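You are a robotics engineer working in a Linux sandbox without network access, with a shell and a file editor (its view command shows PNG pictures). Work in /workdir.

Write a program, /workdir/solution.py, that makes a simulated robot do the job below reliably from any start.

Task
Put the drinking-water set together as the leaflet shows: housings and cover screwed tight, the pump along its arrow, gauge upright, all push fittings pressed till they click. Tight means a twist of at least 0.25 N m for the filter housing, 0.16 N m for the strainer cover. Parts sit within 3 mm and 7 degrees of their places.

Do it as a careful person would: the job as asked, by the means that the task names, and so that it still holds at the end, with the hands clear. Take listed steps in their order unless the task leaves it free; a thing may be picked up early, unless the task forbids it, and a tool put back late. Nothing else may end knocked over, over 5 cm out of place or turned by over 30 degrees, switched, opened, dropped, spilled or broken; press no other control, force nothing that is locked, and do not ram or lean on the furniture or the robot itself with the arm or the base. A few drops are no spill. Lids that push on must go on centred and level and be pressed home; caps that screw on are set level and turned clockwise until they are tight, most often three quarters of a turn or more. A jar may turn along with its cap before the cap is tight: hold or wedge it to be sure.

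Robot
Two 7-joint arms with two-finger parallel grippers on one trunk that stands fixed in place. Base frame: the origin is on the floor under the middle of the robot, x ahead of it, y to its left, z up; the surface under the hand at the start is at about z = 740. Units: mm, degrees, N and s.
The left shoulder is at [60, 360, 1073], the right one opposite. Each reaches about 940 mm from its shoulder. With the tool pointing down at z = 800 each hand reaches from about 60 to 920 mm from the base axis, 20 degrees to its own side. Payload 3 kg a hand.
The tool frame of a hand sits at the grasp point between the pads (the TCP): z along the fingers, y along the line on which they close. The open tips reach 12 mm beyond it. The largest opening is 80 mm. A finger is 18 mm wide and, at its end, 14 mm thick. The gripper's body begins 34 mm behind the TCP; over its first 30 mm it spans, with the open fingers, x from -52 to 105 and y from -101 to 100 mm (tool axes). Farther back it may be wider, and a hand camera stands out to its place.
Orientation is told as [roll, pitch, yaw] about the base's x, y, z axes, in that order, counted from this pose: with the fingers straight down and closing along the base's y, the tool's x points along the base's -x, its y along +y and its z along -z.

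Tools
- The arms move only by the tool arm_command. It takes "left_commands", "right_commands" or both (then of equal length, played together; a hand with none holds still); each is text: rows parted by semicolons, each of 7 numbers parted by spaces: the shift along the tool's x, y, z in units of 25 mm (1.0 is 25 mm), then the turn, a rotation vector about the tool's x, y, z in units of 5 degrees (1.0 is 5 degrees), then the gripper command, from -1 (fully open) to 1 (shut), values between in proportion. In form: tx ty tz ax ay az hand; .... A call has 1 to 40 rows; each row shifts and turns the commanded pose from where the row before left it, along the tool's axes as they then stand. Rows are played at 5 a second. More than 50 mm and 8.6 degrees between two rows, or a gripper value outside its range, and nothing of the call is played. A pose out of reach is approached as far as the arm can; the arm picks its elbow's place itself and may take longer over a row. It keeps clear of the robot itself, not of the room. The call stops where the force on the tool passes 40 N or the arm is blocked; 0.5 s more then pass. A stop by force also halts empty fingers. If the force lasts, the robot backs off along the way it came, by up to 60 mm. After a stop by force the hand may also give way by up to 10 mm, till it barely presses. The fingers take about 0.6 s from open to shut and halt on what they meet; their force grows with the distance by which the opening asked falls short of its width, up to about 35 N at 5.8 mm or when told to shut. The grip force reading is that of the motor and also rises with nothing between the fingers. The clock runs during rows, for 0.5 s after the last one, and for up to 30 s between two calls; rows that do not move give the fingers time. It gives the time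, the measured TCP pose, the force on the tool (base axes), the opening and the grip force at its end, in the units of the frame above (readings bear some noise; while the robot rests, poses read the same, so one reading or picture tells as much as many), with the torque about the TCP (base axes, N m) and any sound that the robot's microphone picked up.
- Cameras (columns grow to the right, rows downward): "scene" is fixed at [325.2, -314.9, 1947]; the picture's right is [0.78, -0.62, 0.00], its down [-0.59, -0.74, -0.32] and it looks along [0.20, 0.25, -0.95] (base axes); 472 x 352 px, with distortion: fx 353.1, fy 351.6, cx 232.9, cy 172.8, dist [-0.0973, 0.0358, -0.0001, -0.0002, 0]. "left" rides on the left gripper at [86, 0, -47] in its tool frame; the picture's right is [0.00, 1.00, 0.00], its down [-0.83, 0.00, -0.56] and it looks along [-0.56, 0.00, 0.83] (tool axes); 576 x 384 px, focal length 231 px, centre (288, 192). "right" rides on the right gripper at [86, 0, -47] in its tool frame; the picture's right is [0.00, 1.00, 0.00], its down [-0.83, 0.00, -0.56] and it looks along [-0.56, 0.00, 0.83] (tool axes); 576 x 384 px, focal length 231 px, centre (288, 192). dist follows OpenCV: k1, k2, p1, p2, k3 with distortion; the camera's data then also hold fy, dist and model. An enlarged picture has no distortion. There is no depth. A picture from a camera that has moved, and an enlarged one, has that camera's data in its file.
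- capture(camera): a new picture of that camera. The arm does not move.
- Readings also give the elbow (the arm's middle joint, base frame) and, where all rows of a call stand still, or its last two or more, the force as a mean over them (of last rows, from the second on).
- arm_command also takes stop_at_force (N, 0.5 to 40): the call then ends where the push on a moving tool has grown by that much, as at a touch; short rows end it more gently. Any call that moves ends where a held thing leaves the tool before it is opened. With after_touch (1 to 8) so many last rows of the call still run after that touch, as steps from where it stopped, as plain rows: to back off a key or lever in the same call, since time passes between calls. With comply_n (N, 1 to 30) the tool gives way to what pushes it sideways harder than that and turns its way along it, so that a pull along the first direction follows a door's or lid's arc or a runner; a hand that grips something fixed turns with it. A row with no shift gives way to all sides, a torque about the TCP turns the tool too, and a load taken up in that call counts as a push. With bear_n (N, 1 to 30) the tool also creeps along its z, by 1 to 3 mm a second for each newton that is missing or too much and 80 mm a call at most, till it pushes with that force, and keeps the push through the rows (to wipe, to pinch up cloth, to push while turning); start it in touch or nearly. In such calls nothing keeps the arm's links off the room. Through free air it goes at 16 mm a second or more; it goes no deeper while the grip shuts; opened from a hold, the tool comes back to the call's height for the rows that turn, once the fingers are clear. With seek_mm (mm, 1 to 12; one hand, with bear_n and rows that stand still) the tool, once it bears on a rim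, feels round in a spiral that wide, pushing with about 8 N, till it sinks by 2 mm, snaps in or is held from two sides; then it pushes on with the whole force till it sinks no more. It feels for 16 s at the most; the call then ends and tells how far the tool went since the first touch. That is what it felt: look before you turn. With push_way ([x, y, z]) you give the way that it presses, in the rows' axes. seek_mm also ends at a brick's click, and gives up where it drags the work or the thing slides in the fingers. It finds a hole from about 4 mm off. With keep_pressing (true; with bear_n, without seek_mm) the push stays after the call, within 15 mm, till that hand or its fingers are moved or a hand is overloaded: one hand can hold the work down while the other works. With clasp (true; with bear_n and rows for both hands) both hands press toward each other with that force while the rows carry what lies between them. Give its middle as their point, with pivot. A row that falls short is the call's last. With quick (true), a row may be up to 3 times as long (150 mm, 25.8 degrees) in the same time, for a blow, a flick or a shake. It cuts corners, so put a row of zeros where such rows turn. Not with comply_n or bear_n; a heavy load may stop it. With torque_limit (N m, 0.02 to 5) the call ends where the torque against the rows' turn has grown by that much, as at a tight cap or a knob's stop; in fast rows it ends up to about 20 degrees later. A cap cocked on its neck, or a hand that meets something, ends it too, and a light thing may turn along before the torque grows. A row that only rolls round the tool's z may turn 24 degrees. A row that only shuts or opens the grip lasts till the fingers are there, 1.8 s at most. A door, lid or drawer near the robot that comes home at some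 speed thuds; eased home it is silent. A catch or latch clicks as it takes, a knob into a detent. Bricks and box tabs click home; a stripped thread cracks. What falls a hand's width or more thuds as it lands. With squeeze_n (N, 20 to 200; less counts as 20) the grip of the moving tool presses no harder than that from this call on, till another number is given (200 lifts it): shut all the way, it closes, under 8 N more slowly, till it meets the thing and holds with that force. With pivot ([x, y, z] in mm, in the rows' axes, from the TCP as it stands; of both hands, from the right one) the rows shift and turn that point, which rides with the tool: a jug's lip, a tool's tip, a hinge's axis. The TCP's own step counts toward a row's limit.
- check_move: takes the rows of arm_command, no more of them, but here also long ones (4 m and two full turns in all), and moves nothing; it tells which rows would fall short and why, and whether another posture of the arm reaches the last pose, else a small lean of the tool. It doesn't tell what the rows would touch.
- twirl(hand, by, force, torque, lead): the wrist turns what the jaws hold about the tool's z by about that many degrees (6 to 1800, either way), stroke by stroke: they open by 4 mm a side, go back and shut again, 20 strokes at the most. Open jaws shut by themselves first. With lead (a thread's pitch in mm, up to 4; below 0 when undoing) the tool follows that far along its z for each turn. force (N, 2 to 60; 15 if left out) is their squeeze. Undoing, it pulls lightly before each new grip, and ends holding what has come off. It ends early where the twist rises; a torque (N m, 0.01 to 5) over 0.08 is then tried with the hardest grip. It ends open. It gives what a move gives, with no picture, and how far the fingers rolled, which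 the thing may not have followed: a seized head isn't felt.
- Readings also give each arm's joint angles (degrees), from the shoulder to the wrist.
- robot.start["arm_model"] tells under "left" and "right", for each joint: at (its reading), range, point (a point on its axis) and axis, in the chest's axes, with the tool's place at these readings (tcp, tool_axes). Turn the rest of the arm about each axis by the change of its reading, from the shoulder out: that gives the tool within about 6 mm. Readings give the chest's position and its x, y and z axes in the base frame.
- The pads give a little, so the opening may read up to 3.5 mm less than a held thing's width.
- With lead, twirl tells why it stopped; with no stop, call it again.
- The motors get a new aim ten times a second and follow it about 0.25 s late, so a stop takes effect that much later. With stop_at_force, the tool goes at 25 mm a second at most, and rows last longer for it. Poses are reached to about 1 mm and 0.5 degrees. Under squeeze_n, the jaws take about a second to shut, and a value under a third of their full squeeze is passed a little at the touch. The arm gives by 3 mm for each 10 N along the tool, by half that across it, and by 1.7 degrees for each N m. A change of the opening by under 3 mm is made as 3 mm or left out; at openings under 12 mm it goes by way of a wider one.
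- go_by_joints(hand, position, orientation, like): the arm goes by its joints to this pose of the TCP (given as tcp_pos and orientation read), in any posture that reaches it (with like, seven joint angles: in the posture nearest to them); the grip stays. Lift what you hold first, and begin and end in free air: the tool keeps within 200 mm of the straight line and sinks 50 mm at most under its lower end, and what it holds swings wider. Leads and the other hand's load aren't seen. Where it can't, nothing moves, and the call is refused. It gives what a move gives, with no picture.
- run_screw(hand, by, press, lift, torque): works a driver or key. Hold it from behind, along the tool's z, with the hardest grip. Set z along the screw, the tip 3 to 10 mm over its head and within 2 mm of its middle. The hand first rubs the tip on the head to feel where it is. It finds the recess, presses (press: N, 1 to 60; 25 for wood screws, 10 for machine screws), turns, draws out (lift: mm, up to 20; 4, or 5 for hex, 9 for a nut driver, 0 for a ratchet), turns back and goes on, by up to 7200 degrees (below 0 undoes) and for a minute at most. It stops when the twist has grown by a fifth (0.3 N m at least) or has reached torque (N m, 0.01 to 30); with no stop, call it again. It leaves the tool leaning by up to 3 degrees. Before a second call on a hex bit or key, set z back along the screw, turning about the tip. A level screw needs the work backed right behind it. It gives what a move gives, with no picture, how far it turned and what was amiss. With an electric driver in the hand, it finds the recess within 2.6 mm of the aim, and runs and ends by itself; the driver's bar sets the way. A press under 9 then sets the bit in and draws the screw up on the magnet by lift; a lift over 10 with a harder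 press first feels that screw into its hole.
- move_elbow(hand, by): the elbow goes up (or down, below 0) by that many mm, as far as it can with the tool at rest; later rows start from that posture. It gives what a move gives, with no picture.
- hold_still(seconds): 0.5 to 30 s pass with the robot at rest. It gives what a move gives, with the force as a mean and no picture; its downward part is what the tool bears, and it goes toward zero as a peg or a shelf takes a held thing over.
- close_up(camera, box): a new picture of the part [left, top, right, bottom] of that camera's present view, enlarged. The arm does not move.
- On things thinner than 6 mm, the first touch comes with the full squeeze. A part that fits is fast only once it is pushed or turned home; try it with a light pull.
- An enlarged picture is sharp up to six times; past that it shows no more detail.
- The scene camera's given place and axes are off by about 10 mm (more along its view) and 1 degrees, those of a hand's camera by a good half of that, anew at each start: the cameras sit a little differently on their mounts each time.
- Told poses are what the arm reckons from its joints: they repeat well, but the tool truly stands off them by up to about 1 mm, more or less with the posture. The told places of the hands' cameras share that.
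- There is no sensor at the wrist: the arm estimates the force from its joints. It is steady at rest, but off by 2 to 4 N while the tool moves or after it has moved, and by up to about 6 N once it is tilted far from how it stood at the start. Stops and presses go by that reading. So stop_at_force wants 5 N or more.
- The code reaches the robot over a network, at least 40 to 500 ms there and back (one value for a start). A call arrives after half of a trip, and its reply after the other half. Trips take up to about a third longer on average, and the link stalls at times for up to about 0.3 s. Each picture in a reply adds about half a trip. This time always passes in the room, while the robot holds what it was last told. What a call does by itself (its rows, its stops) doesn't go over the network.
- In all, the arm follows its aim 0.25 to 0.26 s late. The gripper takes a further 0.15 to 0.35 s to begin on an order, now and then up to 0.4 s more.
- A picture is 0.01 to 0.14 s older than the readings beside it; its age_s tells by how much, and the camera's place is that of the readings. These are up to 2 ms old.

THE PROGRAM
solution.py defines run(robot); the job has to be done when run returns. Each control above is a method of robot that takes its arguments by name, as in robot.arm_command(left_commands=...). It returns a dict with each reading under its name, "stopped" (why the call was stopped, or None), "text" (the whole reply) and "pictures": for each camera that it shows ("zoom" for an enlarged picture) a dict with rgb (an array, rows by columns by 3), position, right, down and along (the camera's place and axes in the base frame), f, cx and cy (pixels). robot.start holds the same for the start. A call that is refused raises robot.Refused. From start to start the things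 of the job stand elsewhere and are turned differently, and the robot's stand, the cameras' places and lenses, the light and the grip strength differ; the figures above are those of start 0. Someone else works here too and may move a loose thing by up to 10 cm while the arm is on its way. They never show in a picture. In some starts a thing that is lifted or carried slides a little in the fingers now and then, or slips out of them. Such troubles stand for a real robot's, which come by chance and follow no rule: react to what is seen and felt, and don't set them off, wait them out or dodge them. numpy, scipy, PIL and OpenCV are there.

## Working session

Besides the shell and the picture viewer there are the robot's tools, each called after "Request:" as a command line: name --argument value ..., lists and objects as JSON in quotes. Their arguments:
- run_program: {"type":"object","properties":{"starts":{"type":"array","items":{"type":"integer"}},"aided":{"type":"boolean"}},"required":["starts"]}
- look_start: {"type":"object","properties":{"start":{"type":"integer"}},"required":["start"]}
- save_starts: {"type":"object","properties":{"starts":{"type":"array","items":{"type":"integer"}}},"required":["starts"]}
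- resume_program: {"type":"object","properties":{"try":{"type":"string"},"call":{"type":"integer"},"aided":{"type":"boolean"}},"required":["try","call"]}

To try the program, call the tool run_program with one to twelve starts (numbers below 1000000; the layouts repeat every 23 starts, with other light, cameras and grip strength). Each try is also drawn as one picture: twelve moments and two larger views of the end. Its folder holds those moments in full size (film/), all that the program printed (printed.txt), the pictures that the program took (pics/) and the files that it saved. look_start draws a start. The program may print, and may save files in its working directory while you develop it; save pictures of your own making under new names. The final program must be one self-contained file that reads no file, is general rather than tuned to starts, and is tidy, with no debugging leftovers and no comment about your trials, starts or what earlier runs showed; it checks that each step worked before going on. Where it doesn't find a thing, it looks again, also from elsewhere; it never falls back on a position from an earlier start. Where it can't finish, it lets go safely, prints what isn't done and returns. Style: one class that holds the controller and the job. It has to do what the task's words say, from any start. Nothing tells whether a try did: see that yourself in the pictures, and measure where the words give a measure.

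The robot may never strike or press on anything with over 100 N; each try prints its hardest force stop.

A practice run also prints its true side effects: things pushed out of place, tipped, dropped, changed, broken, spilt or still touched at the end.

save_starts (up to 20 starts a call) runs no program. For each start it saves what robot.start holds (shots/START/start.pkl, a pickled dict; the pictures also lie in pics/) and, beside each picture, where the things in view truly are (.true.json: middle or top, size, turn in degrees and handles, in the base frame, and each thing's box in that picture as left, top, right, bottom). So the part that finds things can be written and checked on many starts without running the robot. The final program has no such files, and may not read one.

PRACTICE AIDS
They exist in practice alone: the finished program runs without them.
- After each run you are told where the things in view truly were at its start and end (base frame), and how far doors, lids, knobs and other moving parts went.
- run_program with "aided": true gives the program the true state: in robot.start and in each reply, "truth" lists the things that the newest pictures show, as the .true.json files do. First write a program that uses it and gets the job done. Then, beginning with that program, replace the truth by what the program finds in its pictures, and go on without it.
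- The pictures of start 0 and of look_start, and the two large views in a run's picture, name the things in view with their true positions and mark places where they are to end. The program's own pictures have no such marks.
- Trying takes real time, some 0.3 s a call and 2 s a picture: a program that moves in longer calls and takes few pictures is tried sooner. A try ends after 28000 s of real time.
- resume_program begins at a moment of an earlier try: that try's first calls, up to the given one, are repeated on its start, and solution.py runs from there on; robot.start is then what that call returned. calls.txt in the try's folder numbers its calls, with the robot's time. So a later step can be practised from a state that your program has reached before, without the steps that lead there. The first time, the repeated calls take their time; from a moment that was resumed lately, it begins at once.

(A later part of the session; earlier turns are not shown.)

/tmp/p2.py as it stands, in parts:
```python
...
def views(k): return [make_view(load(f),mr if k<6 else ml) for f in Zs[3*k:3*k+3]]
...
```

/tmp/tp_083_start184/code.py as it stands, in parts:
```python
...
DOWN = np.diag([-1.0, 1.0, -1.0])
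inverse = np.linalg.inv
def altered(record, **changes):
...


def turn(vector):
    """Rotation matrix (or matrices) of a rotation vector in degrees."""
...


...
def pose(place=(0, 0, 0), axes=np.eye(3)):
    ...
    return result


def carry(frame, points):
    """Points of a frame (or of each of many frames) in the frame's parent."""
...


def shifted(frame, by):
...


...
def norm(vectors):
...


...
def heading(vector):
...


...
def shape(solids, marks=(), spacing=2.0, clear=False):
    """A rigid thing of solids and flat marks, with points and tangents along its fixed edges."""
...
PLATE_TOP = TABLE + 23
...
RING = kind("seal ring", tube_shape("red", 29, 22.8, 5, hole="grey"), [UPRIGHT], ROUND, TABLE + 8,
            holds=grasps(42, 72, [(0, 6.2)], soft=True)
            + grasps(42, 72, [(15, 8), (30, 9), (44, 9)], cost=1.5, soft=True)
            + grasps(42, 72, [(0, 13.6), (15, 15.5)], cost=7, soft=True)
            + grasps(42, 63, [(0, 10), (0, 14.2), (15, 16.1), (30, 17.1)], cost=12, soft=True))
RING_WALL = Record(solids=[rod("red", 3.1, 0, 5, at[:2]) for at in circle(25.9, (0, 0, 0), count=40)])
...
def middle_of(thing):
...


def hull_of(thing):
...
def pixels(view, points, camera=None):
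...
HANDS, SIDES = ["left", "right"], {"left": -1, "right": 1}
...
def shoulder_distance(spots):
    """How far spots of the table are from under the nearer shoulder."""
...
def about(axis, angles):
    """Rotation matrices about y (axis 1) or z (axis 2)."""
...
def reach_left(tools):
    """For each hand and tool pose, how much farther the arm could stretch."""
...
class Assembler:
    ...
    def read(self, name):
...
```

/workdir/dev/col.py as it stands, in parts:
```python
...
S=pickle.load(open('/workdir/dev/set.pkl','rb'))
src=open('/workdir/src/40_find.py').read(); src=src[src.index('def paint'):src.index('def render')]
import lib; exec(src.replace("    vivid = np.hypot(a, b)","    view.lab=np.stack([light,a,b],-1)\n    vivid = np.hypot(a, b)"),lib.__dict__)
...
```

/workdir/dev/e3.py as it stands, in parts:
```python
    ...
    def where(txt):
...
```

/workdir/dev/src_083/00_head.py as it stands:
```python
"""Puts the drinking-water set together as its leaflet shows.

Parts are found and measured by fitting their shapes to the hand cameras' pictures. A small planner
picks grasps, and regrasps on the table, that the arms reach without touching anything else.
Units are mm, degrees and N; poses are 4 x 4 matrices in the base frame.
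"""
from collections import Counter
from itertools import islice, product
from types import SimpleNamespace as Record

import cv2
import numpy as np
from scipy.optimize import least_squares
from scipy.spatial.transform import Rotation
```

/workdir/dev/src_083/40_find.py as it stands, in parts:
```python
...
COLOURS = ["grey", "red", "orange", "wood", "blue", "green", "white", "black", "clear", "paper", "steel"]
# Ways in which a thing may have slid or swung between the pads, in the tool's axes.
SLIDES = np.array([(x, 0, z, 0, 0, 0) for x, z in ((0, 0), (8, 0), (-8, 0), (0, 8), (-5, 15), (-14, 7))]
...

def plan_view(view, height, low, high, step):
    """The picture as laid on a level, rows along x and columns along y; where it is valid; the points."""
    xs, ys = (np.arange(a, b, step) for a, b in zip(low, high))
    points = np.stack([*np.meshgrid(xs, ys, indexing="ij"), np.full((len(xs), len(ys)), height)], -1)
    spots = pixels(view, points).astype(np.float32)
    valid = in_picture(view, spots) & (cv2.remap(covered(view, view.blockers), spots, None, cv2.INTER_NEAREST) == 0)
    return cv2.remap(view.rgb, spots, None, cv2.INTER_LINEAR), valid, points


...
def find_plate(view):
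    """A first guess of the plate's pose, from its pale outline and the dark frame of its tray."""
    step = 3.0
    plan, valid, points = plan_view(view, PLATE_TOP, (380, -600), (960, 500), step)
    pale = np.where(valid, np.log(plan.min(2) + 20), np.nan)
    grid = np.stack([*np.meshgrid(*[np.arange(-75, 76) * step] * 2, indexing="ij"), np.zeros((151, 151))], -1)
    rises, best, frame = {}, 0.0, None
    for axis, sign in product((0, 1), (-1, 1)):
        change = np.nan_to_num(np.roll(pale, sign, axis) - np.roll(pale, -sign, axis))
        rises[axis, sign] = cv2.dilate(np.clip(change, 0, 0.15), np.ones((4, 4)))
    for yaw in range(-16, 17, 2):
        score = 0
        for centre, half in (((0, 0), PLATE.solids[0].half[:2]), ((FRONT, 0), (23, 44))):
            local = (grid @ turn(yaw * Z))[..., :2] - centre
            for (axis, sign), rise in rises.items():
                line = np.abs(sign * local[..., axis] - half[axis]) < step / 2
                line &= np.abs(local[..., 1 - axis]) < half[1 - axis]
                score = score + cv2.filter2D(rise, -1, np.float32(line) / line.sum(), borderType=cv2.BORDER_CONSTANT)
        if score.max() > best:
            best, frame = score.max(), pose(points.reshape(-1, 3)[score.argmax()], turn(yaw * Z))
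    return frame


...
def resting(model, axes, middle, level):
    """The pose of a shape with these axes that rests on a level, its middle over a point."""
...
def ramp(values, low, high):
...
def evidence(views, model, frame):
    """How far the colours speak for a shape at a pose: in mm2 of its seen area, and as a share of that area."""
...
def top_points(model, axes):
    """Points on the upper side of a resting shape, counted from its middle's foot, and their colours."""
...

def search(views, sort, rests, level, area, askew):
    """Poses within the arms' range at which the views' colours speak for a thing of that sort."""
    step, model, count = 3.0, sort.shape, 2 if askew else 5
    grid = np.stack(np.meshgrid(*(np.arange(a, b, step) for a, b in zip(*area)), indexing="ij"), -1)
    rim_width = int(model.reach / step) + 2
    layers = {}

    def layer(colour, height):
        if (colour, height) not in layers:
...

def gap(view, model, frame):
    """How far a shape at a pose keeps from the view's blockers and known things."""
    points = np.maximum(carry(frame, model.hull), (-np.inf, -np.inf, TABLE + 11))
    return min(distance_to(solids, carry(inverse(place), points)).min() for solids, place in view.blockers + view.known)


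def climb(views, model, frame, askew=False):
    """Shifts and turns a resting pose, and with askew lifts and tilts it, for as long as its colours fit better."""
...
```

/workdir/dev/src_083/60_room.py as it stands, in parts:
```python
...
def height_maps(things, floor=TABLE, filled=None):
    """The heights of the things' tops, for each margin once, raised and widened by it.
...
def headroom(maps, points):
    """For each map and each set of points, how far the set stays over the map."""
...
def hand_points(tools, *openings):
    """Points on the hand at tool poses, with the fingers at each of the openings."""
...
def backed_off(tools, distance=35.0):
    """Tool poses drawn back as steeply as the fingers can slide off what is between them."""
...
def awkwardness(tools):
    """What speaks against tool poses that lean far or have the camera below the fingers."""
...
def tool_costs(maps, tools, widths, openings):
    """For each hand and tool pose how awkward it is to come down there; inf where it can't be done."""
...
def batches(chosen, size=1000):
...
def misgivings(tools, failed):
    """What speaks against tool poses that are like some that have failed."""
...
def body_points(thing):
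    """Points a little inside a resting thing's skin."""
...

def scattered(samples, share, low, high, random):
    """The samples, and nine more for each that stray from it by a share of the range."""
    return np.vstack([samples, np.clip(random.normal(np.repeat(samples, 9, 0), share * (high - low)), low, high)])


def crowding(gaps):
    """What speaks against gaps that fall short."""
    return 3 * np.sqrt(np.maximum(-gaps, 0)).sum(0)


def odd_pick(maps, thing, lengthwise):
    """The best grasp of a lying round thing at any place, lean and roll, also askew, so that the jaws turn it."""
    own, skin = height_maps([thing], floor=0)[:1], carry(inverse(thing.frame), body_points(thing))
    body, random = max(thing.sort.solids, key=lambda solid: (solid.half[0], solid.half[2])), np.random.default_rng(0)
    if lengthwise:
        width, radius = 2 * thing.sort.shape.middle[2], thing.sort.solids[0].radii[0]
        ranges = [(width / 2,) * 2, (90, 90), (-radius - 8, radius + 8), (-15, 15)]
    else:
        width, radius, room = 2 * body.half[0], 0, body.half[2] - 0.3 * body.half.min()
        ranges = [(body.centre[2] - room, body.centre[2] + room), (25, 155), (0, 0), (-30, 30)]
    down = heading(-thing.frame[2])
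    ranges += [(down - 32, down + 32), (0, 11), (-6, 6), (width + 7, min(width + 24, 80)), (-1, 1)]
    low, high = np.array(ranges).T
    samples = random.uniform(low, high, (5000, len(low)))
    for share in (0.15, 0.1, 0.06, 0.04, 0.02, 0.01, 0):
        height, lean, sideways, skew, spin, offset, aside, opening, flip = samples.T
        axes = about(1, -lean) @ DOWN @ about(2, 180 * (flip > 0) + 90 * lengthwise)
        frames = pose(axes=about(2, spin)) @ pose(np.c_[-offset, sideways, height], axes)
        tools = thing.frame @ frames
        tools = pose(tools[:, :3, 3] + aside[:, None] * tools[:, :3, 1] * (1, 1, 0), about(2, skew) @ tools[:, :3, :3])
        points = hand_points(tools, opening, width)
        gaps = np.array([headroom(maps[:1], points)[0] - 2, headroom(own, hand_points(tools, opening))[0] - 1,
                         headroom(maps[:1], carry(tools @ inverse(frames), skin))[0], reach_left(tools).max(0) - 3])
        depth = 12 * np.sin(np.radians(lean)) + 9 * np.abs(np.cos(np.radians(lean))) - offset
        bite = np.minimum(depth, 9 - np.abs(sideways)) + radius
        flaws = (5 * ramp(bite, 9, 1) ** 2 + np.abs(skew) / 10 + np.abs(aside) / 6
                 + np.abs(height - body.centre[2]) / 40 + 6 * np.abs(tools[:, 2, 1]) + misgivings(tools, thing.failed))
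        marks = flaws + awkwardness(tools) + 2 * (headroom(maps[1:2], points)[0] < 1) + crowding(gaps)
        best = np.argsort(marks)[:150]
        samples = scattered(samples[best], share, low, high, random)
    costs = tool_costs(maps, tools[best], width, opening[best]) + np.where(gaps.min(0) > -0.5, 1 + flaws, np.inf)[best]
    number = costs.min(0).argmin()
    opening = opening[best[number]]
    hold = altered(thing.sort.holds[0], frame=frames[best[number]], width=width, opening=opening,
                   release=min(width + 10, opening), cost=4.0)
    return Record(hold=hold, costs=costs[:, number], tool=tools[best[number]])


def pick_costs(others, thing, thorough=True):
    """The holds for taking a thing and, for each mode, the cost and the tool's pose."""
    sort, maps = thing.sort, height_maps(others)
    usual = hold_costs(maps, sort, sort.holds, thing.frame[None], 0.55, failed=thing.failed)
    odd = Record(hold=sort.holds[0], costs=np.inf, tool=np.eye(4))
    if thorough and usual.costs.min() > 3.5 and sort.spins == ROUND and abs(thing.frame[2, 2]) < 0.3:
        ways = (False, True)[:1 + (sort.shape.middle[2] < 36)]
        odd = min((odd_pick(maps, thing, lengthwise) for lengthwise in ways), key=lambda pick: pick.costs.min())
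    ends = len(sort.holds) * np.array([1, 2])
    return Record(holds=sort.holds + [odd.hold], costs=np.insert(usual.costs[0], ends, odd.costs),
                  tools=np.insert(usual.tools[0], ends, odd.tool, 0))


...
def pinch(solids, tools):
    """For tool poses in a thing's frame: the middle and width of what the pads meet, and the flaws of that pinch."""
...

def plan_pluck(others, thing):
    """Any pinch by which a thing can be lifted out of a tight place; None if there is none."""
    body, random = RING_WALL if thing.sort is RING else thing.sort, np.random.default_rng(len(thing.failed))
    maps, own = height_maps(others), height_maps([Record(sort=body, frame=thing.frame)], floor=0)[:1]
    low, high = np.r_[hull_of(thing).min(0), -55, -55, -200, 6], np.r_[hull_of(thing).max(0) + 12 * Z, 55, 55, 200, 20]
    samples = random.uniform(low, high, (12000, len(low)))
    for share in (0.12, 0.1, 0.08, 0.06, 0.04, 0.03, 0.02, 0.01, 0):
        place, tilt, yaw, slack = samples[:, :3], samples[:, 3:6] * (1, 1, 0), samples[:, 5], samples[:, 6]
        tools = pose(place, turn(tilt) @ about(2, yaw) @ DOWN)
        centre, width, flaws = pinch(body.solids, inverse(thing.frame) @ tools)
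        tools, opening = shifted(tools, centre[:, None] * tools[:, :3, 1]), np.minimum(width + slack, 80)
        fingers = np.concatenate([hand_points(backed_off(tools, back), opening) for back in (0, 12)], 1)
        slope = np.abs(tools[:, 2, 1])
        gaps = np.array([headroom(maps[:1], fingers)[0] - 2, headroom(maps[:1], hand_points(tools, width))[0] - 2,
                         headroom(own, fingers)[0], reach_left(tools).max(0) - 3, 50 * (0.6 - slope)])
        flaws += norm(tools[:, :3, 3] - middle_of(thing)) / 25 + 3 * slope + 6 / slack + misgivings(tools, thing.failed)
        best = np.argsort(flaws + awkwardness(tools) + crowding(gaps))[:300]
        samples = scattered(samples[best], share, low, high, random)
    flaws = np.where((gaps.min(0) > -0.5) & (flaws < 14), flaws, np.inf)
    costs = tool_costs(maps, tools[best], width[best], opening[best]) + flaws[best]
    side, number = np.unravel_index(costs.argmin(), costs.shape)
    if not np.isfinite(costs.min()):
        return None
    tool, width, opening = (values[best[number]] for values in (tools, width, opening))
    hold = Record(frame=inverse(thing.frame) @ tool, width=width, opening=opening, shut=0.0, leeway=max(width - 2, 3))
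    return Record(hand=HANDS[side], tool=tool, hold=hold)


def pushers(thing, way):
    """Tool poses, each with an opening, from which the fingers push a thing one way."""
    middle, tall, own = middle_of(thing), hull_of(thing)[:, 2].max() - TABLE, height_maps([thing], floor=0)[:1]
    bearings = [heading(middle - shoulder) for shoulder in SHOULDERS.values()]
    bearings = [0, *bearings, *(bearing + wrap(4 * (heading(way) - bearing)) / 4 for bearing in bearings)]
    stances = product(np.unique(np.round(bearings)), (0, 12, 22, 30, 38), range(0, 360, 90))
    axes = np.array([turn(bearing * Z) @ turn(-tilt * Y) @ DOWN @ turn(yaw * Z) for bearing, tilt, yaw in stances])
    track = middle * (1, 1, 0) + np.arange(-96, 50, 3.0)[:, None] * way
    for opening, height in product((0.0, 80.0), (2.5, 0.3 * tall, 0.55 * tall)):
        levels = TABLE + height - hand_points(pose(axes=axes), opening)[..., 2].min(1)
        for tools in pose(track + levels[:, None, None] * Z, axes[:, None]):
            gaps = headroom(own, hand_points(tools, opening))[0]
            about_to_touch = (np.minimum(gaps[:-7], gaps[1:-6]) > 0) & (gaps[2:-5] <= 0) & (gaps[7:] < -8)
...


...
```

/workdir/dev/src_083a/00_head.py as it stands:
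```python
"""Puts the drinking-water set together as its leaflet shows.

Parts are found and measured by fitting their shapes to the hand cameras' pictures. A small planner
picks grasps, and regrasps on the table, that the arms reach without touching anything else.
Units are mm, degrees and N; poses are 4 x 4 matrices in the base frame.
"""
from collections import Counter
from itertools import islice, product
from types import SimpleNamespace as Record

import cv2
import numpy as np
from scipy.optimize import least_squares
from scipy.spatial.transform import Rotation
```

```bash
cd /workdir; python3 - <<'EOF'
s=open('src/60_room.py').read()
a=s.index('def scattered'); b=s.index('def crowding')
s=s[:a]+'''def evolve(judge, ranges, count, keep, shares, seed=0):
    """The judge's verdict on the samples with the lowest marks. In each round the best stray by a share of a range."""
    (low, high), random = np.transpose(ranges), np.random.default_rng(seed)
    samples = random.uniform(low, high, (count, len(low)))
    for share in shares:
        marks = np.concatenate([judge(samples[part]).marks for part in batches(np.ones(len(samples)))])
        best = samples[np.argsort(marks)[:keep]]
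        samples = np.vstack([best, np.clip(random.normal(np.repeat(best, 9, 0), share * (high - low)), low, high)])
    return judge(best)


'''+s[b:]
a=s.index('def odd_pick'); b=s.index('def pick_costs')
s=s[:a]+'''def odd_pick(maps, thing, lengthwise):
    """The best grasp of a lying round thing at any place, lean and roll, also askew, so that the jaws turn it."""
    own, skin = height_maps([thing], floor=0)[:1], carry(inverse(thing.frame), body_points(thing))
    body, down = max(thing.sort.solids, key=lambda solid: (solid.half[0], solid.half[2])), heading(-thing.frame[2])
    if lengthwise:
        width, radius = 2 * thing.sort.shape.middle[2], thing.sort.solids[0].radii[0]
        ranges = [(width / 2,) * 2, (90, 90), (-radius - 8, radius + 8), (-15, 15)]
    else:
        width, radius, room = 2 * body.half[0], 0, body.half[2] - 0.3 * body.half.min()
        ranges = [(body.centre[2] - room, body.centre[2] + room), (25, 155), (0, 0), (-30, 30)]
    ranges += [(down - 32, down + 32), (0, 11), (-6, 6), (width + 7, min(width + 24, 80)), (-1, 1)]

    def judge(samples):
        height, lean, sideways, skew, spin, offset, aside, openings, flip = samples.T
        axes = about(1, -lean) @ DOWN @ about(2, 180 * (flip > 0) + 90 * lengthwise)
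        frames = pose(axes=about(2, spin)) @ pose(np.c_[-offset, sideways, height], axes)
        tools = thing.frame @ frames
        tools = pose(tools[:, :3, 3] + aside[:, None] * tools[:, :3, 1] * (1, 1, 0), about(2, skew) @ tools[:, :3, :3])
        points = hand_points(tools, openings, width)
        gaps = np.array([headroom(maps[:1], points)[0] - 2, headroom(own, hand_points(tools, openings))[0] - 1,
                         headroom(maps[:1], carry(tools @ inverse(frames), skin))[0], reach_left(tools).max(0) - 3])
        depth = 12 * np.sin(np.radians(lean)) + 9 * np.abs(np.cos(np.radians(lean))) - offset
        bite = np.minimum(depth, 9 - np.abs(sideways)) + radius
        flaws = (5 * ramp(bite, 9, 1) ** 2 + np.abs(skew) / 10 + np.abs(aside) / 6
                 + np.abs(height - body.centre[2]) / 40 + 6 * np.abs(tools[:, 2, 1]) + misgivings(tools, thing.failed))
        return Record(marks=flaws + awkwardness(tools) + 2 * (headroom(maps[1:2], points)[0] < 1) + crowding(gaps),
                      flaws=np.where(gaps.min(0) > -0.5, flaws, np.inf), tools=tools, frames=frames, openings=openings)

    best = evolve(judge, ranges, 5000, 150, (0.15, 0.1, 0.06, 0.04, 0.02, 0.01, 0))
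    costs = tool_costs(maps, best.tools, width, best.openings) + best.flaws + 1
    i = costs.min(0).argmin()
    hold = altered(thing.sort.holds[0], frame=best.frames[i], width=width, opening=best.openings[i],
                   release=min(width + 10, best.openings[i]), cost=4.0)
    return Record(hold=hold, costs=costs[:, i], tool=best.tools[i])


'''+s[b:]
a=s.index('def plan_pluck'); b=s.index('def pushers')
s=s[:a]+'''def plan_pluck(others, thing):
    """Any pinch by which a thing can be lifted out of a tight place; None if there is none."""
    body, hull = RING_WALL if thing.sort is RING else thing.sort, hull_of(thing)
    maps, own = height_maps(others), height_maps([Record(sort=body, frame=thing.frame)], floor=0)[:1]
    ranges = [*zip(hull.min(0), hull.max(0) + 12 * Z), (-55, 55), (-55, 55), (-200, 200), (6, 20)]

    def judge(samples):
        place, tilt, yaw, slack = samples[:, :3], samples[:, 3:6] * (1, 1, 0), samples[:, 5], samples[:, 6]
        tools = pose(place, turn(tilt) @ about(2, yaw) @ DOWN)
        centre, widths, flaws = pinch(body.solids, inverse(thing.frame) @ tools)
        tools, openings = shifted(tools, centre[:, None] * tools[:, :3, 1]), np.minimum(widths + slack, 80)
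        fingers = np.concatenate([hand_points(backed_off(tools, back), openings) for back in (0, 12)], 1)
        slope = np.abs(tools[:, 2, 1])
        gaps = np.array([headroom(maps[:1], fingers)[0] - 2, headroom(maps[:1], hand_points(tools, widths))[0] - 2,
                         headroom(own, fingers)[0], reach_left(tools).max(0) - 3, 50 * (0.6 - slope)])
        flaws += norm(tools[:, :3, 3] - middle_of(thing)) / 25 + 3 * slope + 6 / slack + misgivings(tools, thing.failed)
        return Record(marks=flaws + awkwardness(tools) + crowding(gaps), tools=tools, widths=widths, openings=openings,
                      flaws=np.where((gaps.min(0) > -0.5) & (flaws < 14), flaws, np.inf))

    best = evolve(judge, ranges, 12000, 300, (0.12, 0.1, 0.08, 0.06, 0.04, 0.03, 0.02, 0.01, 0), len(thing.failed))
    costs = tool_costs(maps, best.tools, best.widths, best.openings) + best.flaws
    side, i = np.unravel_index(costs.argmin(), costs.shape)
    hold = Record(frame=inverse(thing.frame) @ best.tools[i], width=best.widths[i], opening=best.openings[i], shut=0.0,
                  leeway=max(best.widths[i] - 2, 3))
    return Record(hand=HANDS[side], tool=best.tools[i], hold=hold) if np.isfinite(costs.min()) else None


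'''+s[b:]
open('src/60_room.py','w').write(s)

s=open('src/40_find.py').read()
a=s.index('def search'); b=s.index('def gap(')
s=s[:a]+'''def colour_layer(views, grid, colour, height):
    """How much the points of a grid on a level look of a colour, on average over the views."""
    total, seen = 0, 0
    for view in views:
        spots = np.float32(pixels(view, np.dstack([grid, np.full(grid.shape[:2], height)])))
        free = cv2.remap(np.float32(view.free), spots, None, cv2.INTER_NEAREST)
        total, seen = total + free * cv2.remap(view.colours[colour], spots, None, cv2.INTER_LINEAR), seen + free
    return total / np.maximum(seen, 1)


def rough_poses(layer, grid, sort, rest, level, count):
    """The poses on a grid at which the colours of a resting thing's upper side show best, at so many places."""
    model, repeats = sort.shape, sort.spins if abs(rest[2, 2]) > 0.99 else 1
    (points, labels), (rows, columns, _) = top_points(model, rest), grid.shape
    layers = [layer(label, level + height) for label, height in zip(labels, np.round(points[:, 2] / 5) * 5)]
    best, yaws, frames = np.zeros((rows, columns)), np.zeros((rows, columns)), []
    for yaw in np.arange(0, 360 / repeats, np.clip(500 / model.reach, 3, 15)):
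        shifts = np.round(points @ turn(-yaw * Z) / GRID_STEP).astype(int) + (len(layers[0]) - rows) // 2
        score = sum(shares[i:i + rows, j:j + columns] for (i, j, _), shares in zip(shifts, layers)) / len(points)
        yaws[score > best], best = yaw, np.maximum(score, best)
    best[shoulder_distance(grid) >= 960] = 0
    while count and best.max() >= 0.05:
        cell = np.unravel_index(best.argmax(), best.shape)
        frames += [resting(model, turn((yaws[cell] + back) * Z) @ rest, grid[cell], level)
                   for back in (0, 180)[:1 + (repeats == 1)]]
        best[norm(grid - grid[cell]) < 0.6 * model.reach] = 0
        count -= 1
    return frames


def search(views, sort, rests, level, area, askew):
    """Poses within the arms' range at which the views' colours speak for a thing of that sort."""
    model, count, found = sort.shape, 2 if askew else 5, []
    grid = np.stack(np.meshgrid(*(np.arange(a, b, GRID_STEP) for a, b in zip(*area)), indexing="ij"), -1)

    @cache
    def layer(colour, height):
        return np.pad(colour_layer(views, grid, colour, height), int(model.reach / GRID_STEP) + 2)

    for rest in rests:
        guesses = [frame for frame in rough_poses(layer, grid, sort, rest, level, 3 * count)
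                   if askew or gap(views[0], model, frame) > -9]
        guesses.sort(key=lambda frame: -evidence(views, model, frame).share)
        hits = (climb(views, model, frame, askew) for frame in guesses)
        found += islice((hit for hit in hits if gap(views[0], model, hit.frame) > -6 - 4 * askew), count)
    return [hit for hit in found if hit.share > 0.1]


'''+s[b:]
s=s.replace('''# Ways in which a thing may have slid''','''GRID_STEP = 3.0
# Ways in which a thing may have slid''')
s=s.replace('''    step = 3.0
    plan, valid, points = plan_view(view, PLATE_TOP, (380, -600), (960, 500), step)''','''    plan, valid, points = plan_view(view, PLATE_TOP, (380, -600), (960, 500))''')
s=s.replace("np.arange(-75, 76) * step]","np.arange(-75, 76) * GRID_STEP]").replace("half[axis]) < step / 2","half[axis]) < GRID_STEP / 2")
s=s.replace("def plan_view(view, height, low, high, step):","def plan_view(view, height, low, high):").replace("xs, ys = (np.arange(a, b, step) for","xs, ys = (np.arange(a, b, GRID_STEP) for")
open('src/40_find.py','w').write(s)
s=open('src/00_head.py').read()
s=s.replace("from itertools","from functools import cache\nfrom itertools")
open('src/00_head.py','w').write(s)
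EOF
awk 'length>120{print FILENAME": "FNR": "length}' src/*.py; grep -n "step" src/40_find.py; sleep 300;  ls runs/083*/replay.txt | wc -l
```

```text
10
```

```bash
cd /workdir; while pgrep -f tplay.py >/dev/null; do sleep 5; done 2>/dev/null & sleep 100; python3 dev/an.py 083 185 186 188 189 190 191 193 194 195 | grep -v "REFUSED\|look_round\|looking for\|the arm was stopped" | cut -c1-200
```

```text
===== /workdir/runs/083_start185
 614 [16 gauge] the set is together
 615 [16 gauge] cpu 101 calls 843
===== /workdir/runs/083_start186
 350 [10 strainer] < take False [783.   38.6 760.6] ax[  4. 100.   0.] yaw87 w 77.7
 529 [14 blue] < take False [ 560.7 -209.8  749.7] ax[-75. -66.  -0.] yaw43 w 0.0
 533 [14 blue] > seek t=1304 c=714 blue hose tail
 537 [14 blue] < seek False [ 525.1 -147.   749.6] ax[-100.    9.    0.] yaw171
 538 [14 blue] < take False [ 525.1 -147.   749.6] ax[-100.    9.    0.] yaw171 w 80.1
 620 [16 gauge] the set is together
 621 [16 gauge] cpu 97 calls 828
===== /workdir/runs/083_start188
 257 [8 filter] < take False [ 825.2 -398.3  768.5] ax[95. 31. -0.] yaw-163 w 77.9
 425 [11 pump] . arm_command {'stop_at_force': 20} c=561 t=1110.2 tcp [626.7 -50.3 810.2] F [ 0.4  1.5 -1.4] w 9.6 STOP the force on the tool passed its limit at 40 N (
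 520 [14 blue] . arm_command {'bear_n': 24, 'push_way': [-0.0017453283658983082, 0.005235955856592642, 0.9999847691815926]} c=700 t=1332.8 tcp [713.6 100.3 829.6] F [1.3 1.  1.6] w 1.3 heard snap STOP
 529 [15 green] . arm_command {} c=714 t=1362.9 tcp [ 568.7 -181.7  769.6] F [ 1.4  1.4 -2. ] w 36.3 STOP the held thing left the tool; the commanded pose
 531 [15 green] > seek t=1364 c=715 green hose tail
 535 [15 green] < seek False [ 563.  -205.3  749. ] ax[20. 98.  0.] yaw79
 554 [15 green] > seek t=1439 c=752 green hose tail
 558 [15 green] < seek False [553.7 218.2 749. ] ax[-100.   -0.   -0.] yaw-4
 559 [15 green] < take False [553.7 218.2 749. ] ax[-100.   -0.   -0.] yaw-4 w 79.9
 590 [16 gauge] < take False [ 547.9 -555.8  740.7] ax[  0.   0. 100.] yaw129 w 58.4
 621 [16 gauge] the set is together
 622 [16 gauge] cpu 95 calls 834
===== /workdir/runs/083_start189
 236 [7 filter] . arm_command {} c=276 t=493.2 tcp [ 685.  -337.9  866. ] F [ 0.5 -0.7 -0.8] w 0.0 STOP the held thing left the tool; the commanded pose
 238 [7 filter] > seek t=494 c=277 filter housing
 245 [7 filter] < seek False [ 630.3 -272.9  767.6] ax[100.  -1.   1.] yaw-0
 297 [8 filter] < take False [ 803.7 -432.7  768.2] ax[-98.  19.  -0.] yaw-10 w 77.5
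 594 [16 gauge] < take False [ 849.2 -225.2  741. ] ax[ -0.  -0. 100.] yaw39 w 58.1
 624 [16 gauge] the set is together
 625 [16 gauge] cpu 114 calls 868
===== /workdir/runs/083_start190
  69 [] > replan_held t=109 c=49 grip off [ 3.9  0.6 11. ] [ 0.7 -2.4 -1.9]
  83 [] > replan_held t=117 c=53 grip off [-4.7 -0.2  8.4] [2.5 2.9 1.4]
 151 [2 seal] the seal ring has slipped out
 156 [2 seal] > seek t=244 c=145 seal ring
 169 [2 seal] < seek False [586.3 433.5 747.1] ax[  0.  -0. 100.] yaw21
 216 [4 black] . arm_command {} c=238 t=376.0 tcp [551.6  22.1 889.7] F [1.4 0.1 0.5] w 29.8 heard thud STOP the held thing left the tool; the commanded pose
 218 [4 black] > seek t=377 c=239 black cartridge
 222 [4 black] < seek False [590.2  35.7 757. ] ax[  3. 100.   0.] yaw88
 369 [8 filter] . arm_command {} c=462 t=804.6 tcp [803.9 299.2 909.5] F [ 1.2 -0.3 -0.6] w 0.0 STOP the held thing left the tool; the commanded pose
 371 [8 filter] > seek t=806 c=463 filter housing
 375 [8 filter] < seek False [850.2 304.  768.2] ax[-100.   -8.    0.] yaw-175
 477 [10 strainer] . arm_command {} c=601 t=1054.9 tcp [423.5 192.3 935.4] F [ 2.5 -0.8  0.6] w 0.0 heard thud STOP the held thing left the tool; the commanded pose
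 479 [10 strainer] > seek t=1056 c=602 strainer cover
 485 [10 strainer] < seek False [400.3 337.4 740.1] ax[ -0.  -0. 100.] yaw32
 578 [12 link] < lower False off [-0.4 -0.   8.3] F [2.1 1.2 1.1]
 588 [12 link] > replan_held t=1343 c=763 grip off [-2.5  1.5  0.1] [ 5.  -2.9  4.4]
 658 [14 blue] > seek t=1470 c=851 blue hose tail
 662 [14 blue] < seek False [536.7  88.5 749. ] ax[-50. -86.   0.] yaw-120
 663 [14 blue] < take False [536.7  88.5 749. ] ax[-50. -86.   0.] yaw-120 w 80.0
 724 [16 gauge] < take False [ 938.5 -319.6  740.5] ax[ -0.   0. 100.] yaw-86 w 58.2
 756 [16 gauge] the set is together
 757 [16 gauge] cpu 103 calls 976
===== /workdir/runs/083_start191
 247 [7 filter] < take False [569.5 203.4 768.8] ax[-87.  49.   0.] yaw150 w 78.3
 258 [7 filter] < take False [479.4 254.5 768.9] ax[ 87. -49.  -0.] yaw151 w 77.7
 309 [8 filter] < take False [ 935.9 -344.5  768. ] ax[-40.  92.   1.] yaw114 w 65.8
 382 [10 strainer] < take False [715.4 185.  760.3] ax[47. 88. -0.] yaw-118 w 62.0
 530 [14 blue] > seek t=1610 c=704 blue hose tail
 534 [14 blue] < seek False [ 501.5 -157.4  749.1] ax[98. 18.  0.] yaw8
 535 [14 blue] < take False [ 501.5 -157.4  749.1] ax[98. 18.  0.] yaw8 w 79.6
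 653 [16 gauge] the set is together
 654 [16 gauge] cpu 125 calls 863
===== /workdir/runs/083_start193
 183 [6 filter] > seek t=311 c=193 filter housing
 187 [6 filter] < seek False [961.9 224.9 768.6] ax[-88.  47.  -0.] yaw-28
 188 [6 filter] < take False [961.9 224.9 768.6] ax[-88.  47.  -0.] yaw-28 w 77.8
 281 [8 filter] . arm_command {} c=347 t=688.5 tcp [520.9 219.9 834.6] F [1.3 1.  1.1] w 23.5 heard thud STOP the held thing left the tool; the commanded pose
 283 [8 filter] > seek t=690 c=348 filter housing
 287 [8 filter] < seek False [608.  218.6 768.9] ax[-100.    3.    0.] yaw179
 341 [9 strainer] > replan_held t=895 c=443 grip off [-2.2  0.2 -4.5] [  3.2 -20.5  -0.3]
 352 [9 strainer] > replan_held t=904 c=447 grip off [-5.1  0.   1.7] [ -0.7 -12.7   0.4]
 363 [9 strainer] > replan_held t=908 c=451 grip off [1.8 0.  0.2] [ 1.  -5.  -0.6]
 374 [9 strainer] > replan_held t=912 c=455 grip off [0. 0. 1.] [ -1.4 -10.4   1.3]
 385 [9 strainer] > replan_held t=917 c=459 grip off [-0.6  0.5 -0.7] [-4.   5.5  2.1]
 399 [9 strainer] < lower False off [-0.   0.8 13.5] F [-0.9  1.6  0.7]
 411 [9 strainer] . arm_command {'bear_n': 8, 'push_way': [0.6832737736807993, -0.045847268689723275, 0.7287214681575482], 'seek_mm': 4} c=477 t=943.5 tcp [625.2  90.2 809.4] F [-1.6  1.9  0.2] w 21.8
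 413 [9 strainer] < lower False off [ 6.8 -0.1  3.6] F [-1.3  2.   1.1]
 423 [9 strainer] > replan_held t=950 c=483 grip off [ 1.6 -0.2 -2. ] [-0.9  7.   0.4]
 425 [9 strainer] the strainer mesh can't be put down
 435 [9 strainer] > set_down t=952 c=485
 439 [9 strainer] > seek t=988 c=504 strainer mesh
 443 [9 strainer] < seek False [439.6 -29.1 751.5] ax[-99. -12.  -0.] yaw7
 444 [9 strainer] < take False [439.6 -29.1 751.5] ax[-99. -12.  -0.] yaw7 w 79.8
 659 [15 green] > replan_held t=1602 c=827 grip off [-0.2  0.7 -0.7] [ 0.3  2.1 -6.1]
 704 [16 gauge] < take False [ 682.2 -324.1  741.4] ax[  0.  -0. 100.] yaw164 w 58.0
 735 [16 gauge] the set is together
 736 [16 gauge] cpu 105 calls 916
===== /workdir/runs/083_start194
 111 [3 white] . go_by_joints {} c=128 t=212.5 tcp [693.5 -59.3 892.1] F [ 1.2  0.2 -1.9] w 25.9 STOP the held thing left the tool; the commanded pose
 113 [3 white] > seek t=214 c=129 white cartridge
 127 [3 white] < seek False [579.6 -41.5 781.8] ax[100.  -1.   4.] yaw-88
 286 [7 filter] < take False [620.6  91.3 767.5] ax[-87.  49.   1.] yaw150 w 77.6
 434 [10 strainer] . go_by_joints {} c=564 t=1103.0 tcp [605.9 318.7 836.8] F [0.4 0.  0.2] w 0.0 STOP the held thing left the tool; the commanded pose
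 436 [10 strainer] > seek t=1104 c=565 strainer cover
 440 [10 strainer] < seek False [586.  362.5 760.3] ax[ 46. -89.   0.] yaw-61
 450 [10 strainer] > seek t=1117 c=574 strainer cover
 456 [10 strainer] < seek False [594.8 248.4 760. ] ax[-98.  21.   0.] yaw169
 457 [10 strainer] < take False [594.8 248.4 760. ] ax[-98.  21.   0.] yaw169 w 79.5
 532 [11 pump] > replan_held t=1467 c=729 grip off [-0.2 -0.6  2.2] [ 5.1  3.4 -4.2]
 580 [11 pump] . arm_command {'stop_at_force': 20} c=776 t=1538.2 tcp [ 624.6 -150.5  810.6] F [-0.3  1.8 -0.8] w 9.3 STOP the force on the tool passed its limit at 40 N (
 752 [16 gauge] the set is together
 753 [16 gauge] cpu 146 calls 1010
===== /workdir/runs/083_start195
  74 [0 seal] < tuck False
  75 [0 seal] > seek t=184 c=106 seal ring
  88 [0 seal] < seek False [ 710.4 -189.9  778.5] ax[-27. -40.  87.] yaw-119
  89 [0 seal] < fasten False [-0.8 -2.2 14.1]
  90 [0 seal] < mount False
  91 [0 seal] seal ring: put on, but not seen or felt to be home
 176 [3 white] > replan_held t=386 c=240 grip off [ 0.9  0.6 15.5] [-0.4 -0.9  1.4]
 248 [6 filter] < take False [574.2 159.9 769.6] ax[-87.  49.  -0.] yaw-33 w 79.7
 339 [8 filter] < take False [ 775.1 -494.9  769.7] ax[ 79. -61.   0.] yaw-39 w 77.6
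 397 [8 filter] < lower False off [0.1 0.2 8.1] F [-2.5  0.6 -1.5]
 628 [14 blue] . arm_command {} c=844 t=1527.6 tcp [ 698.9 -346.   930.4] F [-0.9 -0.9  0.7] w 0.0 heard thud STOP the held thing left the tool; the commanded pose
 630 [14 blue] > seek t=1529 c=845 blue hose tail
 634 [14 blue] < seek False [ 815.3 -346.   750.9] ax[-100.   -2.   -0.] yaw1
 734 [16 gauge] not done: seal ring
 735 [16 gauge] cpu 88 calls 985
```

```bash
cd /workdir; python3 dev/calls.py 083_start188 556 563;  python3 dev/calls.py 083_start194 772 777; python3 dev/calls.py 083_start188 698 703; sed -n 50,92p runs/083_start195/replay.txt | cut -c1-200; sed -n 138,152p runs/083_start190/replay.txt | cut -c1-200
```

```text
556 arm_c r {'right': ('-0.0334 0.0306 -0.0397 0.0599 -0.0346 -0.0906 1.0000', 1)} -> [625.1, -49.0, 827.9] [1.3, 0.2, -3.3] 0.0   
557 arm_c r {'right': ('-0.0055 -0.0419 0.0163 -0.0003 0.1052 0.0095 1.0000', 1)} -> [625.5, -50.2, 827.9] [0.2, 1.0, -3.2] 0.0   
558 arm_c r {'right': ('0.0009 0.0007 0.0780 -0.0017 0.0004 0.0008 1.0000', 12), 'stop_': 6} -> [625.7, -50.0, 811.3] [0.0, 1.0, -2.1] 0.0   stopped in row 10 (right hand): the force on the tool changed by as much as was asked; the commanded pose now lies on the row's line, as far along as 
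559 arm_c r {'right': ('0.0000 0.0000 0.0000 0.0000 0.0000 0.0000 1.0000', 8), 'bear_': 16, 'push_': [0, 0, 1]} -> [625.9, -49.8, 811.0] [-5.2, -3.1, 16.4] 0.0   
560 arm_c r {'right': ('0.0000 0.0000 0.0000 0.0000 0.0000 0.0000 1.0000', 8), 'bear_': 24, 'push_': [0, 0, 1]} -> [625.6, -50.3, 810.0] [-11.5, -5.2, 23.6] 0.0  snap 
561 arm_c r {'right': ('0.0000 0.0000 -0.1429 0.0000 0.0000 0.0000 1.0000', 7), 'stop_': 20} -> [626.7, -50.3, 810.2] [0.4, 1.5, -1.4] 9.6   stopped in row 2 (right hand): the force on the tool passed its limit at 40 N (the readings are from after the stop); the commanded pose is now the me
562 arm_c r {'right': ('0.0065 -0.0002 -0.1417 -0.0029 -0.0029 -0.0029 1.000', 7), 'stop_': 20} -> [625.4, -49.7, 834.8] [-0.3, 0.7, -3.2] 0.0   
563 arm_c r {'right': ('0.0011 -0.0011 -0.6576 0.0000 0.0000 0.0000 1.0000', 2)} -> [625.0, -49.9, 867.7] [0.7, 1.0, -3.3] 0.0   
772 arm_c r {'right': ('0.0117 -0.0061 0.0088 -0.0597 0.0156 -0.0484 1.0000', 1)} -> [624.7, -150.7, 828.1] [-0.1, 1.2, -0.6] 0.0   
773 arm_c r {'right': ('-0.0012 0.0012 0.0737 -0.0050 0.0013 -0.0040 1.0000', 12), 'stop_': 6} -> [625.0, -150.3, 811.7] [0.2, 0.3, -0.4] 0.0   stopped in row 11 (right hand): the force on the tool changed by as much as was asked; the commanded pose now lies on the row's line, as far along as 
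774 arm_c r {'right': ('0.0000 0.0000 0.0000 0.0000 0.0000 0.0000 1.0000', 8), 'bear_': 16, 'push_': [0, 0, 1]} -> [625.2, -150.1, 811.4] [-4.3, -1.2, 15.7] 0.0   
775 arm_c r {'right': ('0.0000 0.0000 0.0000 0.0000 0.0000 0.0000 1.0000', 8), 'bear_': 24, 'push_': [0, 0, 1]} -> [624.6, -150.4, 810.5] [-9.6, -3.2, 25.1] 0.0  snap 
776 arm_c r {'right': ('-0.0002 0.0002 -0.1429 0.0000 0.0000 0.0000 1.0000', 7), 'stop_': 20} -> [624.6, -150.5, 810.6] [-0.3, 1.8, -0.8] 9.3   stopped in row 2 (right hand): the force on the tool passed its limit at 40 N (the readings are from after the stop); the commanded pose is now the me
777 arm_c r {'right': ('-0.0000 0.0006 -0.1423 -0.0029 -0.0029 -0.0000 1.000', 7), 'stop_': 20} -> [624.5, -150.9, 835.4] [0.4, 1.2, 0.1] 0.0   
698 arm_c l {'left_': ('0.0012 -0.0018 0.0739 0.0035 -0.0010 -0.0000 1.0000', 12), 'stop_': 6} -> [712.5, 101.3, 830.5] [0.3, 2.5, 0.0] 0.0   stopped in row 11 (left hand): the force on the tool changed by as much as was asked; the commanded pose now lies on the row's line, as far along as t
699 arm_c l {'left_': ('0.0000 0.0000 0.0000 0.0000 0.0000 0.0000 1.0000', 8), 'bear_': 16, 'push_': [0, 0, 1]} -> [713.7, 100.8, 830.4] [-2.5, 1.6, 17.4] 0.0   
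700 arm_c l {'left_': ('0.0000 0.0000 0.0000 0.0000 0.0000 0.0000 1.0000', 8), 'bear_': 24, 'push_': [0, 0, 1]} -> [713.6, 100.3, 829.6] [1.3, 1.0, 1.6] 1.3  snap stopped in row 4 (left hand): the force on the tool passed its limit at 40 N (the readings are from after the stop); the commanded pose is now the mea
701 arm_c l {'left_': ('0.0000 0.0000 0.0000 0.0000 0.0000 0.0000 0.4000', 2)} -> [713.5, 100.2, 829.3] [0.6, 1.4, 0.6] 24.1   
702 arm_c l {'left_': ('-0.0000 -0.0005 -0.1429 0.0000 0.0000 0.0000 0.4000', 7), 'stop_': 20} -> [713.2, 100.7, 853.9] [0.9, 1.1, 0.2] 24.1   
703 arm_c l {'left_': ('-0.0000 -0.0033 -0.9440 0.0000 0.0000 0.0000 0.4000', 3)} -> [713.6, 100.7, 924.6] [1.4, 1.8, -2.2] 24.1   
    fit pic17  score 0.60 [ 1.   2.  -0.5 -0.2  1.  -0.1]
    fit pic17  score 0.61 [ 1.4  1.9 -0.9 -0.8  1.5 -0.1]
    fit pic17  score 0.61 [-6.5  1.9 -0.8 -0.8  1.6  0.1]
    fit pic17  score 0.61 [ 9.3  1.9 -1.1 -0.7  1.5 -0.2]
    fit pic17 plate score 0.65 [-1.3  1.1 -0.3 -0.  -0.   0.1]
      < lower True off [ 1.1  0.1 -2.5] F [ 1.9 -0.7  3.4]
    < slip_on off [-1.1  0.  -4.5] w 49.7
  < bring True
    > tuck t=116 c=57 
      fit pic18  score 0.31 [-2.9  0.   0.8  0.   0.2 -0. ]
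      hanging 0.78 high at -9
      . arm_command {'stop_at_force': 9} c=65 t=124.0 tcp [ 708.4 -186.2  800.8] F [-0.9  1.   3. ] w 46.6 heard None rolled None STOP the force on the tool changed by as much as was 
      . arm_command {'bear_n': 16} c=66 t=127.2 tcp [ 710.9 -186.   801. ] F [-0.7  0.2 13.3] w 46.6 heard None rolled None STOP None
      fit pic19  score 0.28 [ 1.3 -0.9  1.5  0.3  0.4 -0. ]
      hanging 0.52 high at 16
      . arm_command {'stop_at_force': 9} c=78 t=143.5 tcp [ 708.5 -186.2  784.1] F [-1.   0.2  0.8] w 46.6 heard None rolled None STOP the force on the tool changed by as much as was 
      fit pic20  score 0.20 [-1.7  0.9  0.7  0.  -0.  -0. ]
      hanging 0.33 high at 47
      . arm_command {'stop_at_force': 9} c=90 t=161.4 tcp [ 709.7 -186.8  784.4] F [-0.7 -0.5  2.3] w 46.6 heard None rolled None STOP the force on the tool changed by as much as was 
      fit pic21  score 0.25 [ 1.1 -1.2  1.2  0.   0.4 -0. ]
      hanging 0.45 high at 31
      . arm_command {'stop_at_force': 9} c=102 t=180.0 tcp [ 709.2 -187.9  783.7] F [-1.9  0.8  0.8] w 46.6 heard None rolled None STOP the force on the tool changed by as much as was 
      fit pic22  score 0.19 [-1.8  0.3  1.1 -0.2 -0.2  0. ]
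      hanging 0.33 high at 55
    < tuck False
    > seek t=184 c=106 seal ring
looking for the seal ring
      > look_round t=184 c=106 [ 709.9 -186.6  740. ]
      match seal ring None
      match seal ring None
      match seal ring None
      match seal ring None
      match seal ring None
      match seal ring None
      > look_round t=239 c=141 [ 709.9 -186.6  740. ]
      match seal ring 0.64 0.45 True [ 710.4 -189.9  778.3] ax[-27. -40.  87.] yaw-119
      match seal ring 0.62 0.45 True [ 710.4 -189.9  778.2] ax[-27. -40.  87.] yaw-160
      match seal ring 0.63 0.45 True [ 710.4 -189.9  778.2] ax[-27. -40.  87.] yaw-59
    < seek False [ 710.4 -189.9  778.5] ax[-27. -40.  87.] yaw-119
  < fasten False [-0.8 -2.2 14.1]
< mount False
seal ring: put on, but not seen or felt to be home
> mount t=254 c=149 1 seal ring
    < tuck True
  < fasten True [-0.8 -0.9 -0.1]
< mount True
seal ring: in place
> mount t=222 c=126 2 seal ring
  > bring t=222 c=126 seal ring left 0>0 mode 8 cost 9.3 last True from [586.8 433.6 746.6] ax[ -0.  -0. 100.] yaw-10 to [761.9   0.1 779.3] ax[  0.   0. 100.] yaw-75
      fit pic27  score 0.88 [-0.4 -0.8  0.4 -0.  -0.1 -0. ]
      . arm_command {'squeeze_n': 200} c=138 t=235.8 tcp [586.7 433.1 760.6] F [ 1.1 -0.2 -0.9] w 35.8 heard None rolled None STOP None
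    < take True [586.4 432.8 747. ] ax[ -0.   0. 100.] yaw-10 w 35.2
    fit pic28  score 0.09 [ 0.3  0.3  0.5  0.  -0.   0.1]
    fit pic28  score 0.22 [-1.8 -0.2  1.3 -0.2 14.5 -0.2]
    fit pic28  score 0.26 [ 8.1  0.6 -0.4 -0.2 -2.2  0.2]
    fit pic28  score 0.19 [-0.4 -0.3 -7.7 -0.1 -0.4 -0.1]
the seal ring has slipped out
  fit pic29  score 0.09 [-0.   0.1  0.4  0.1  0.1  0.1]
```

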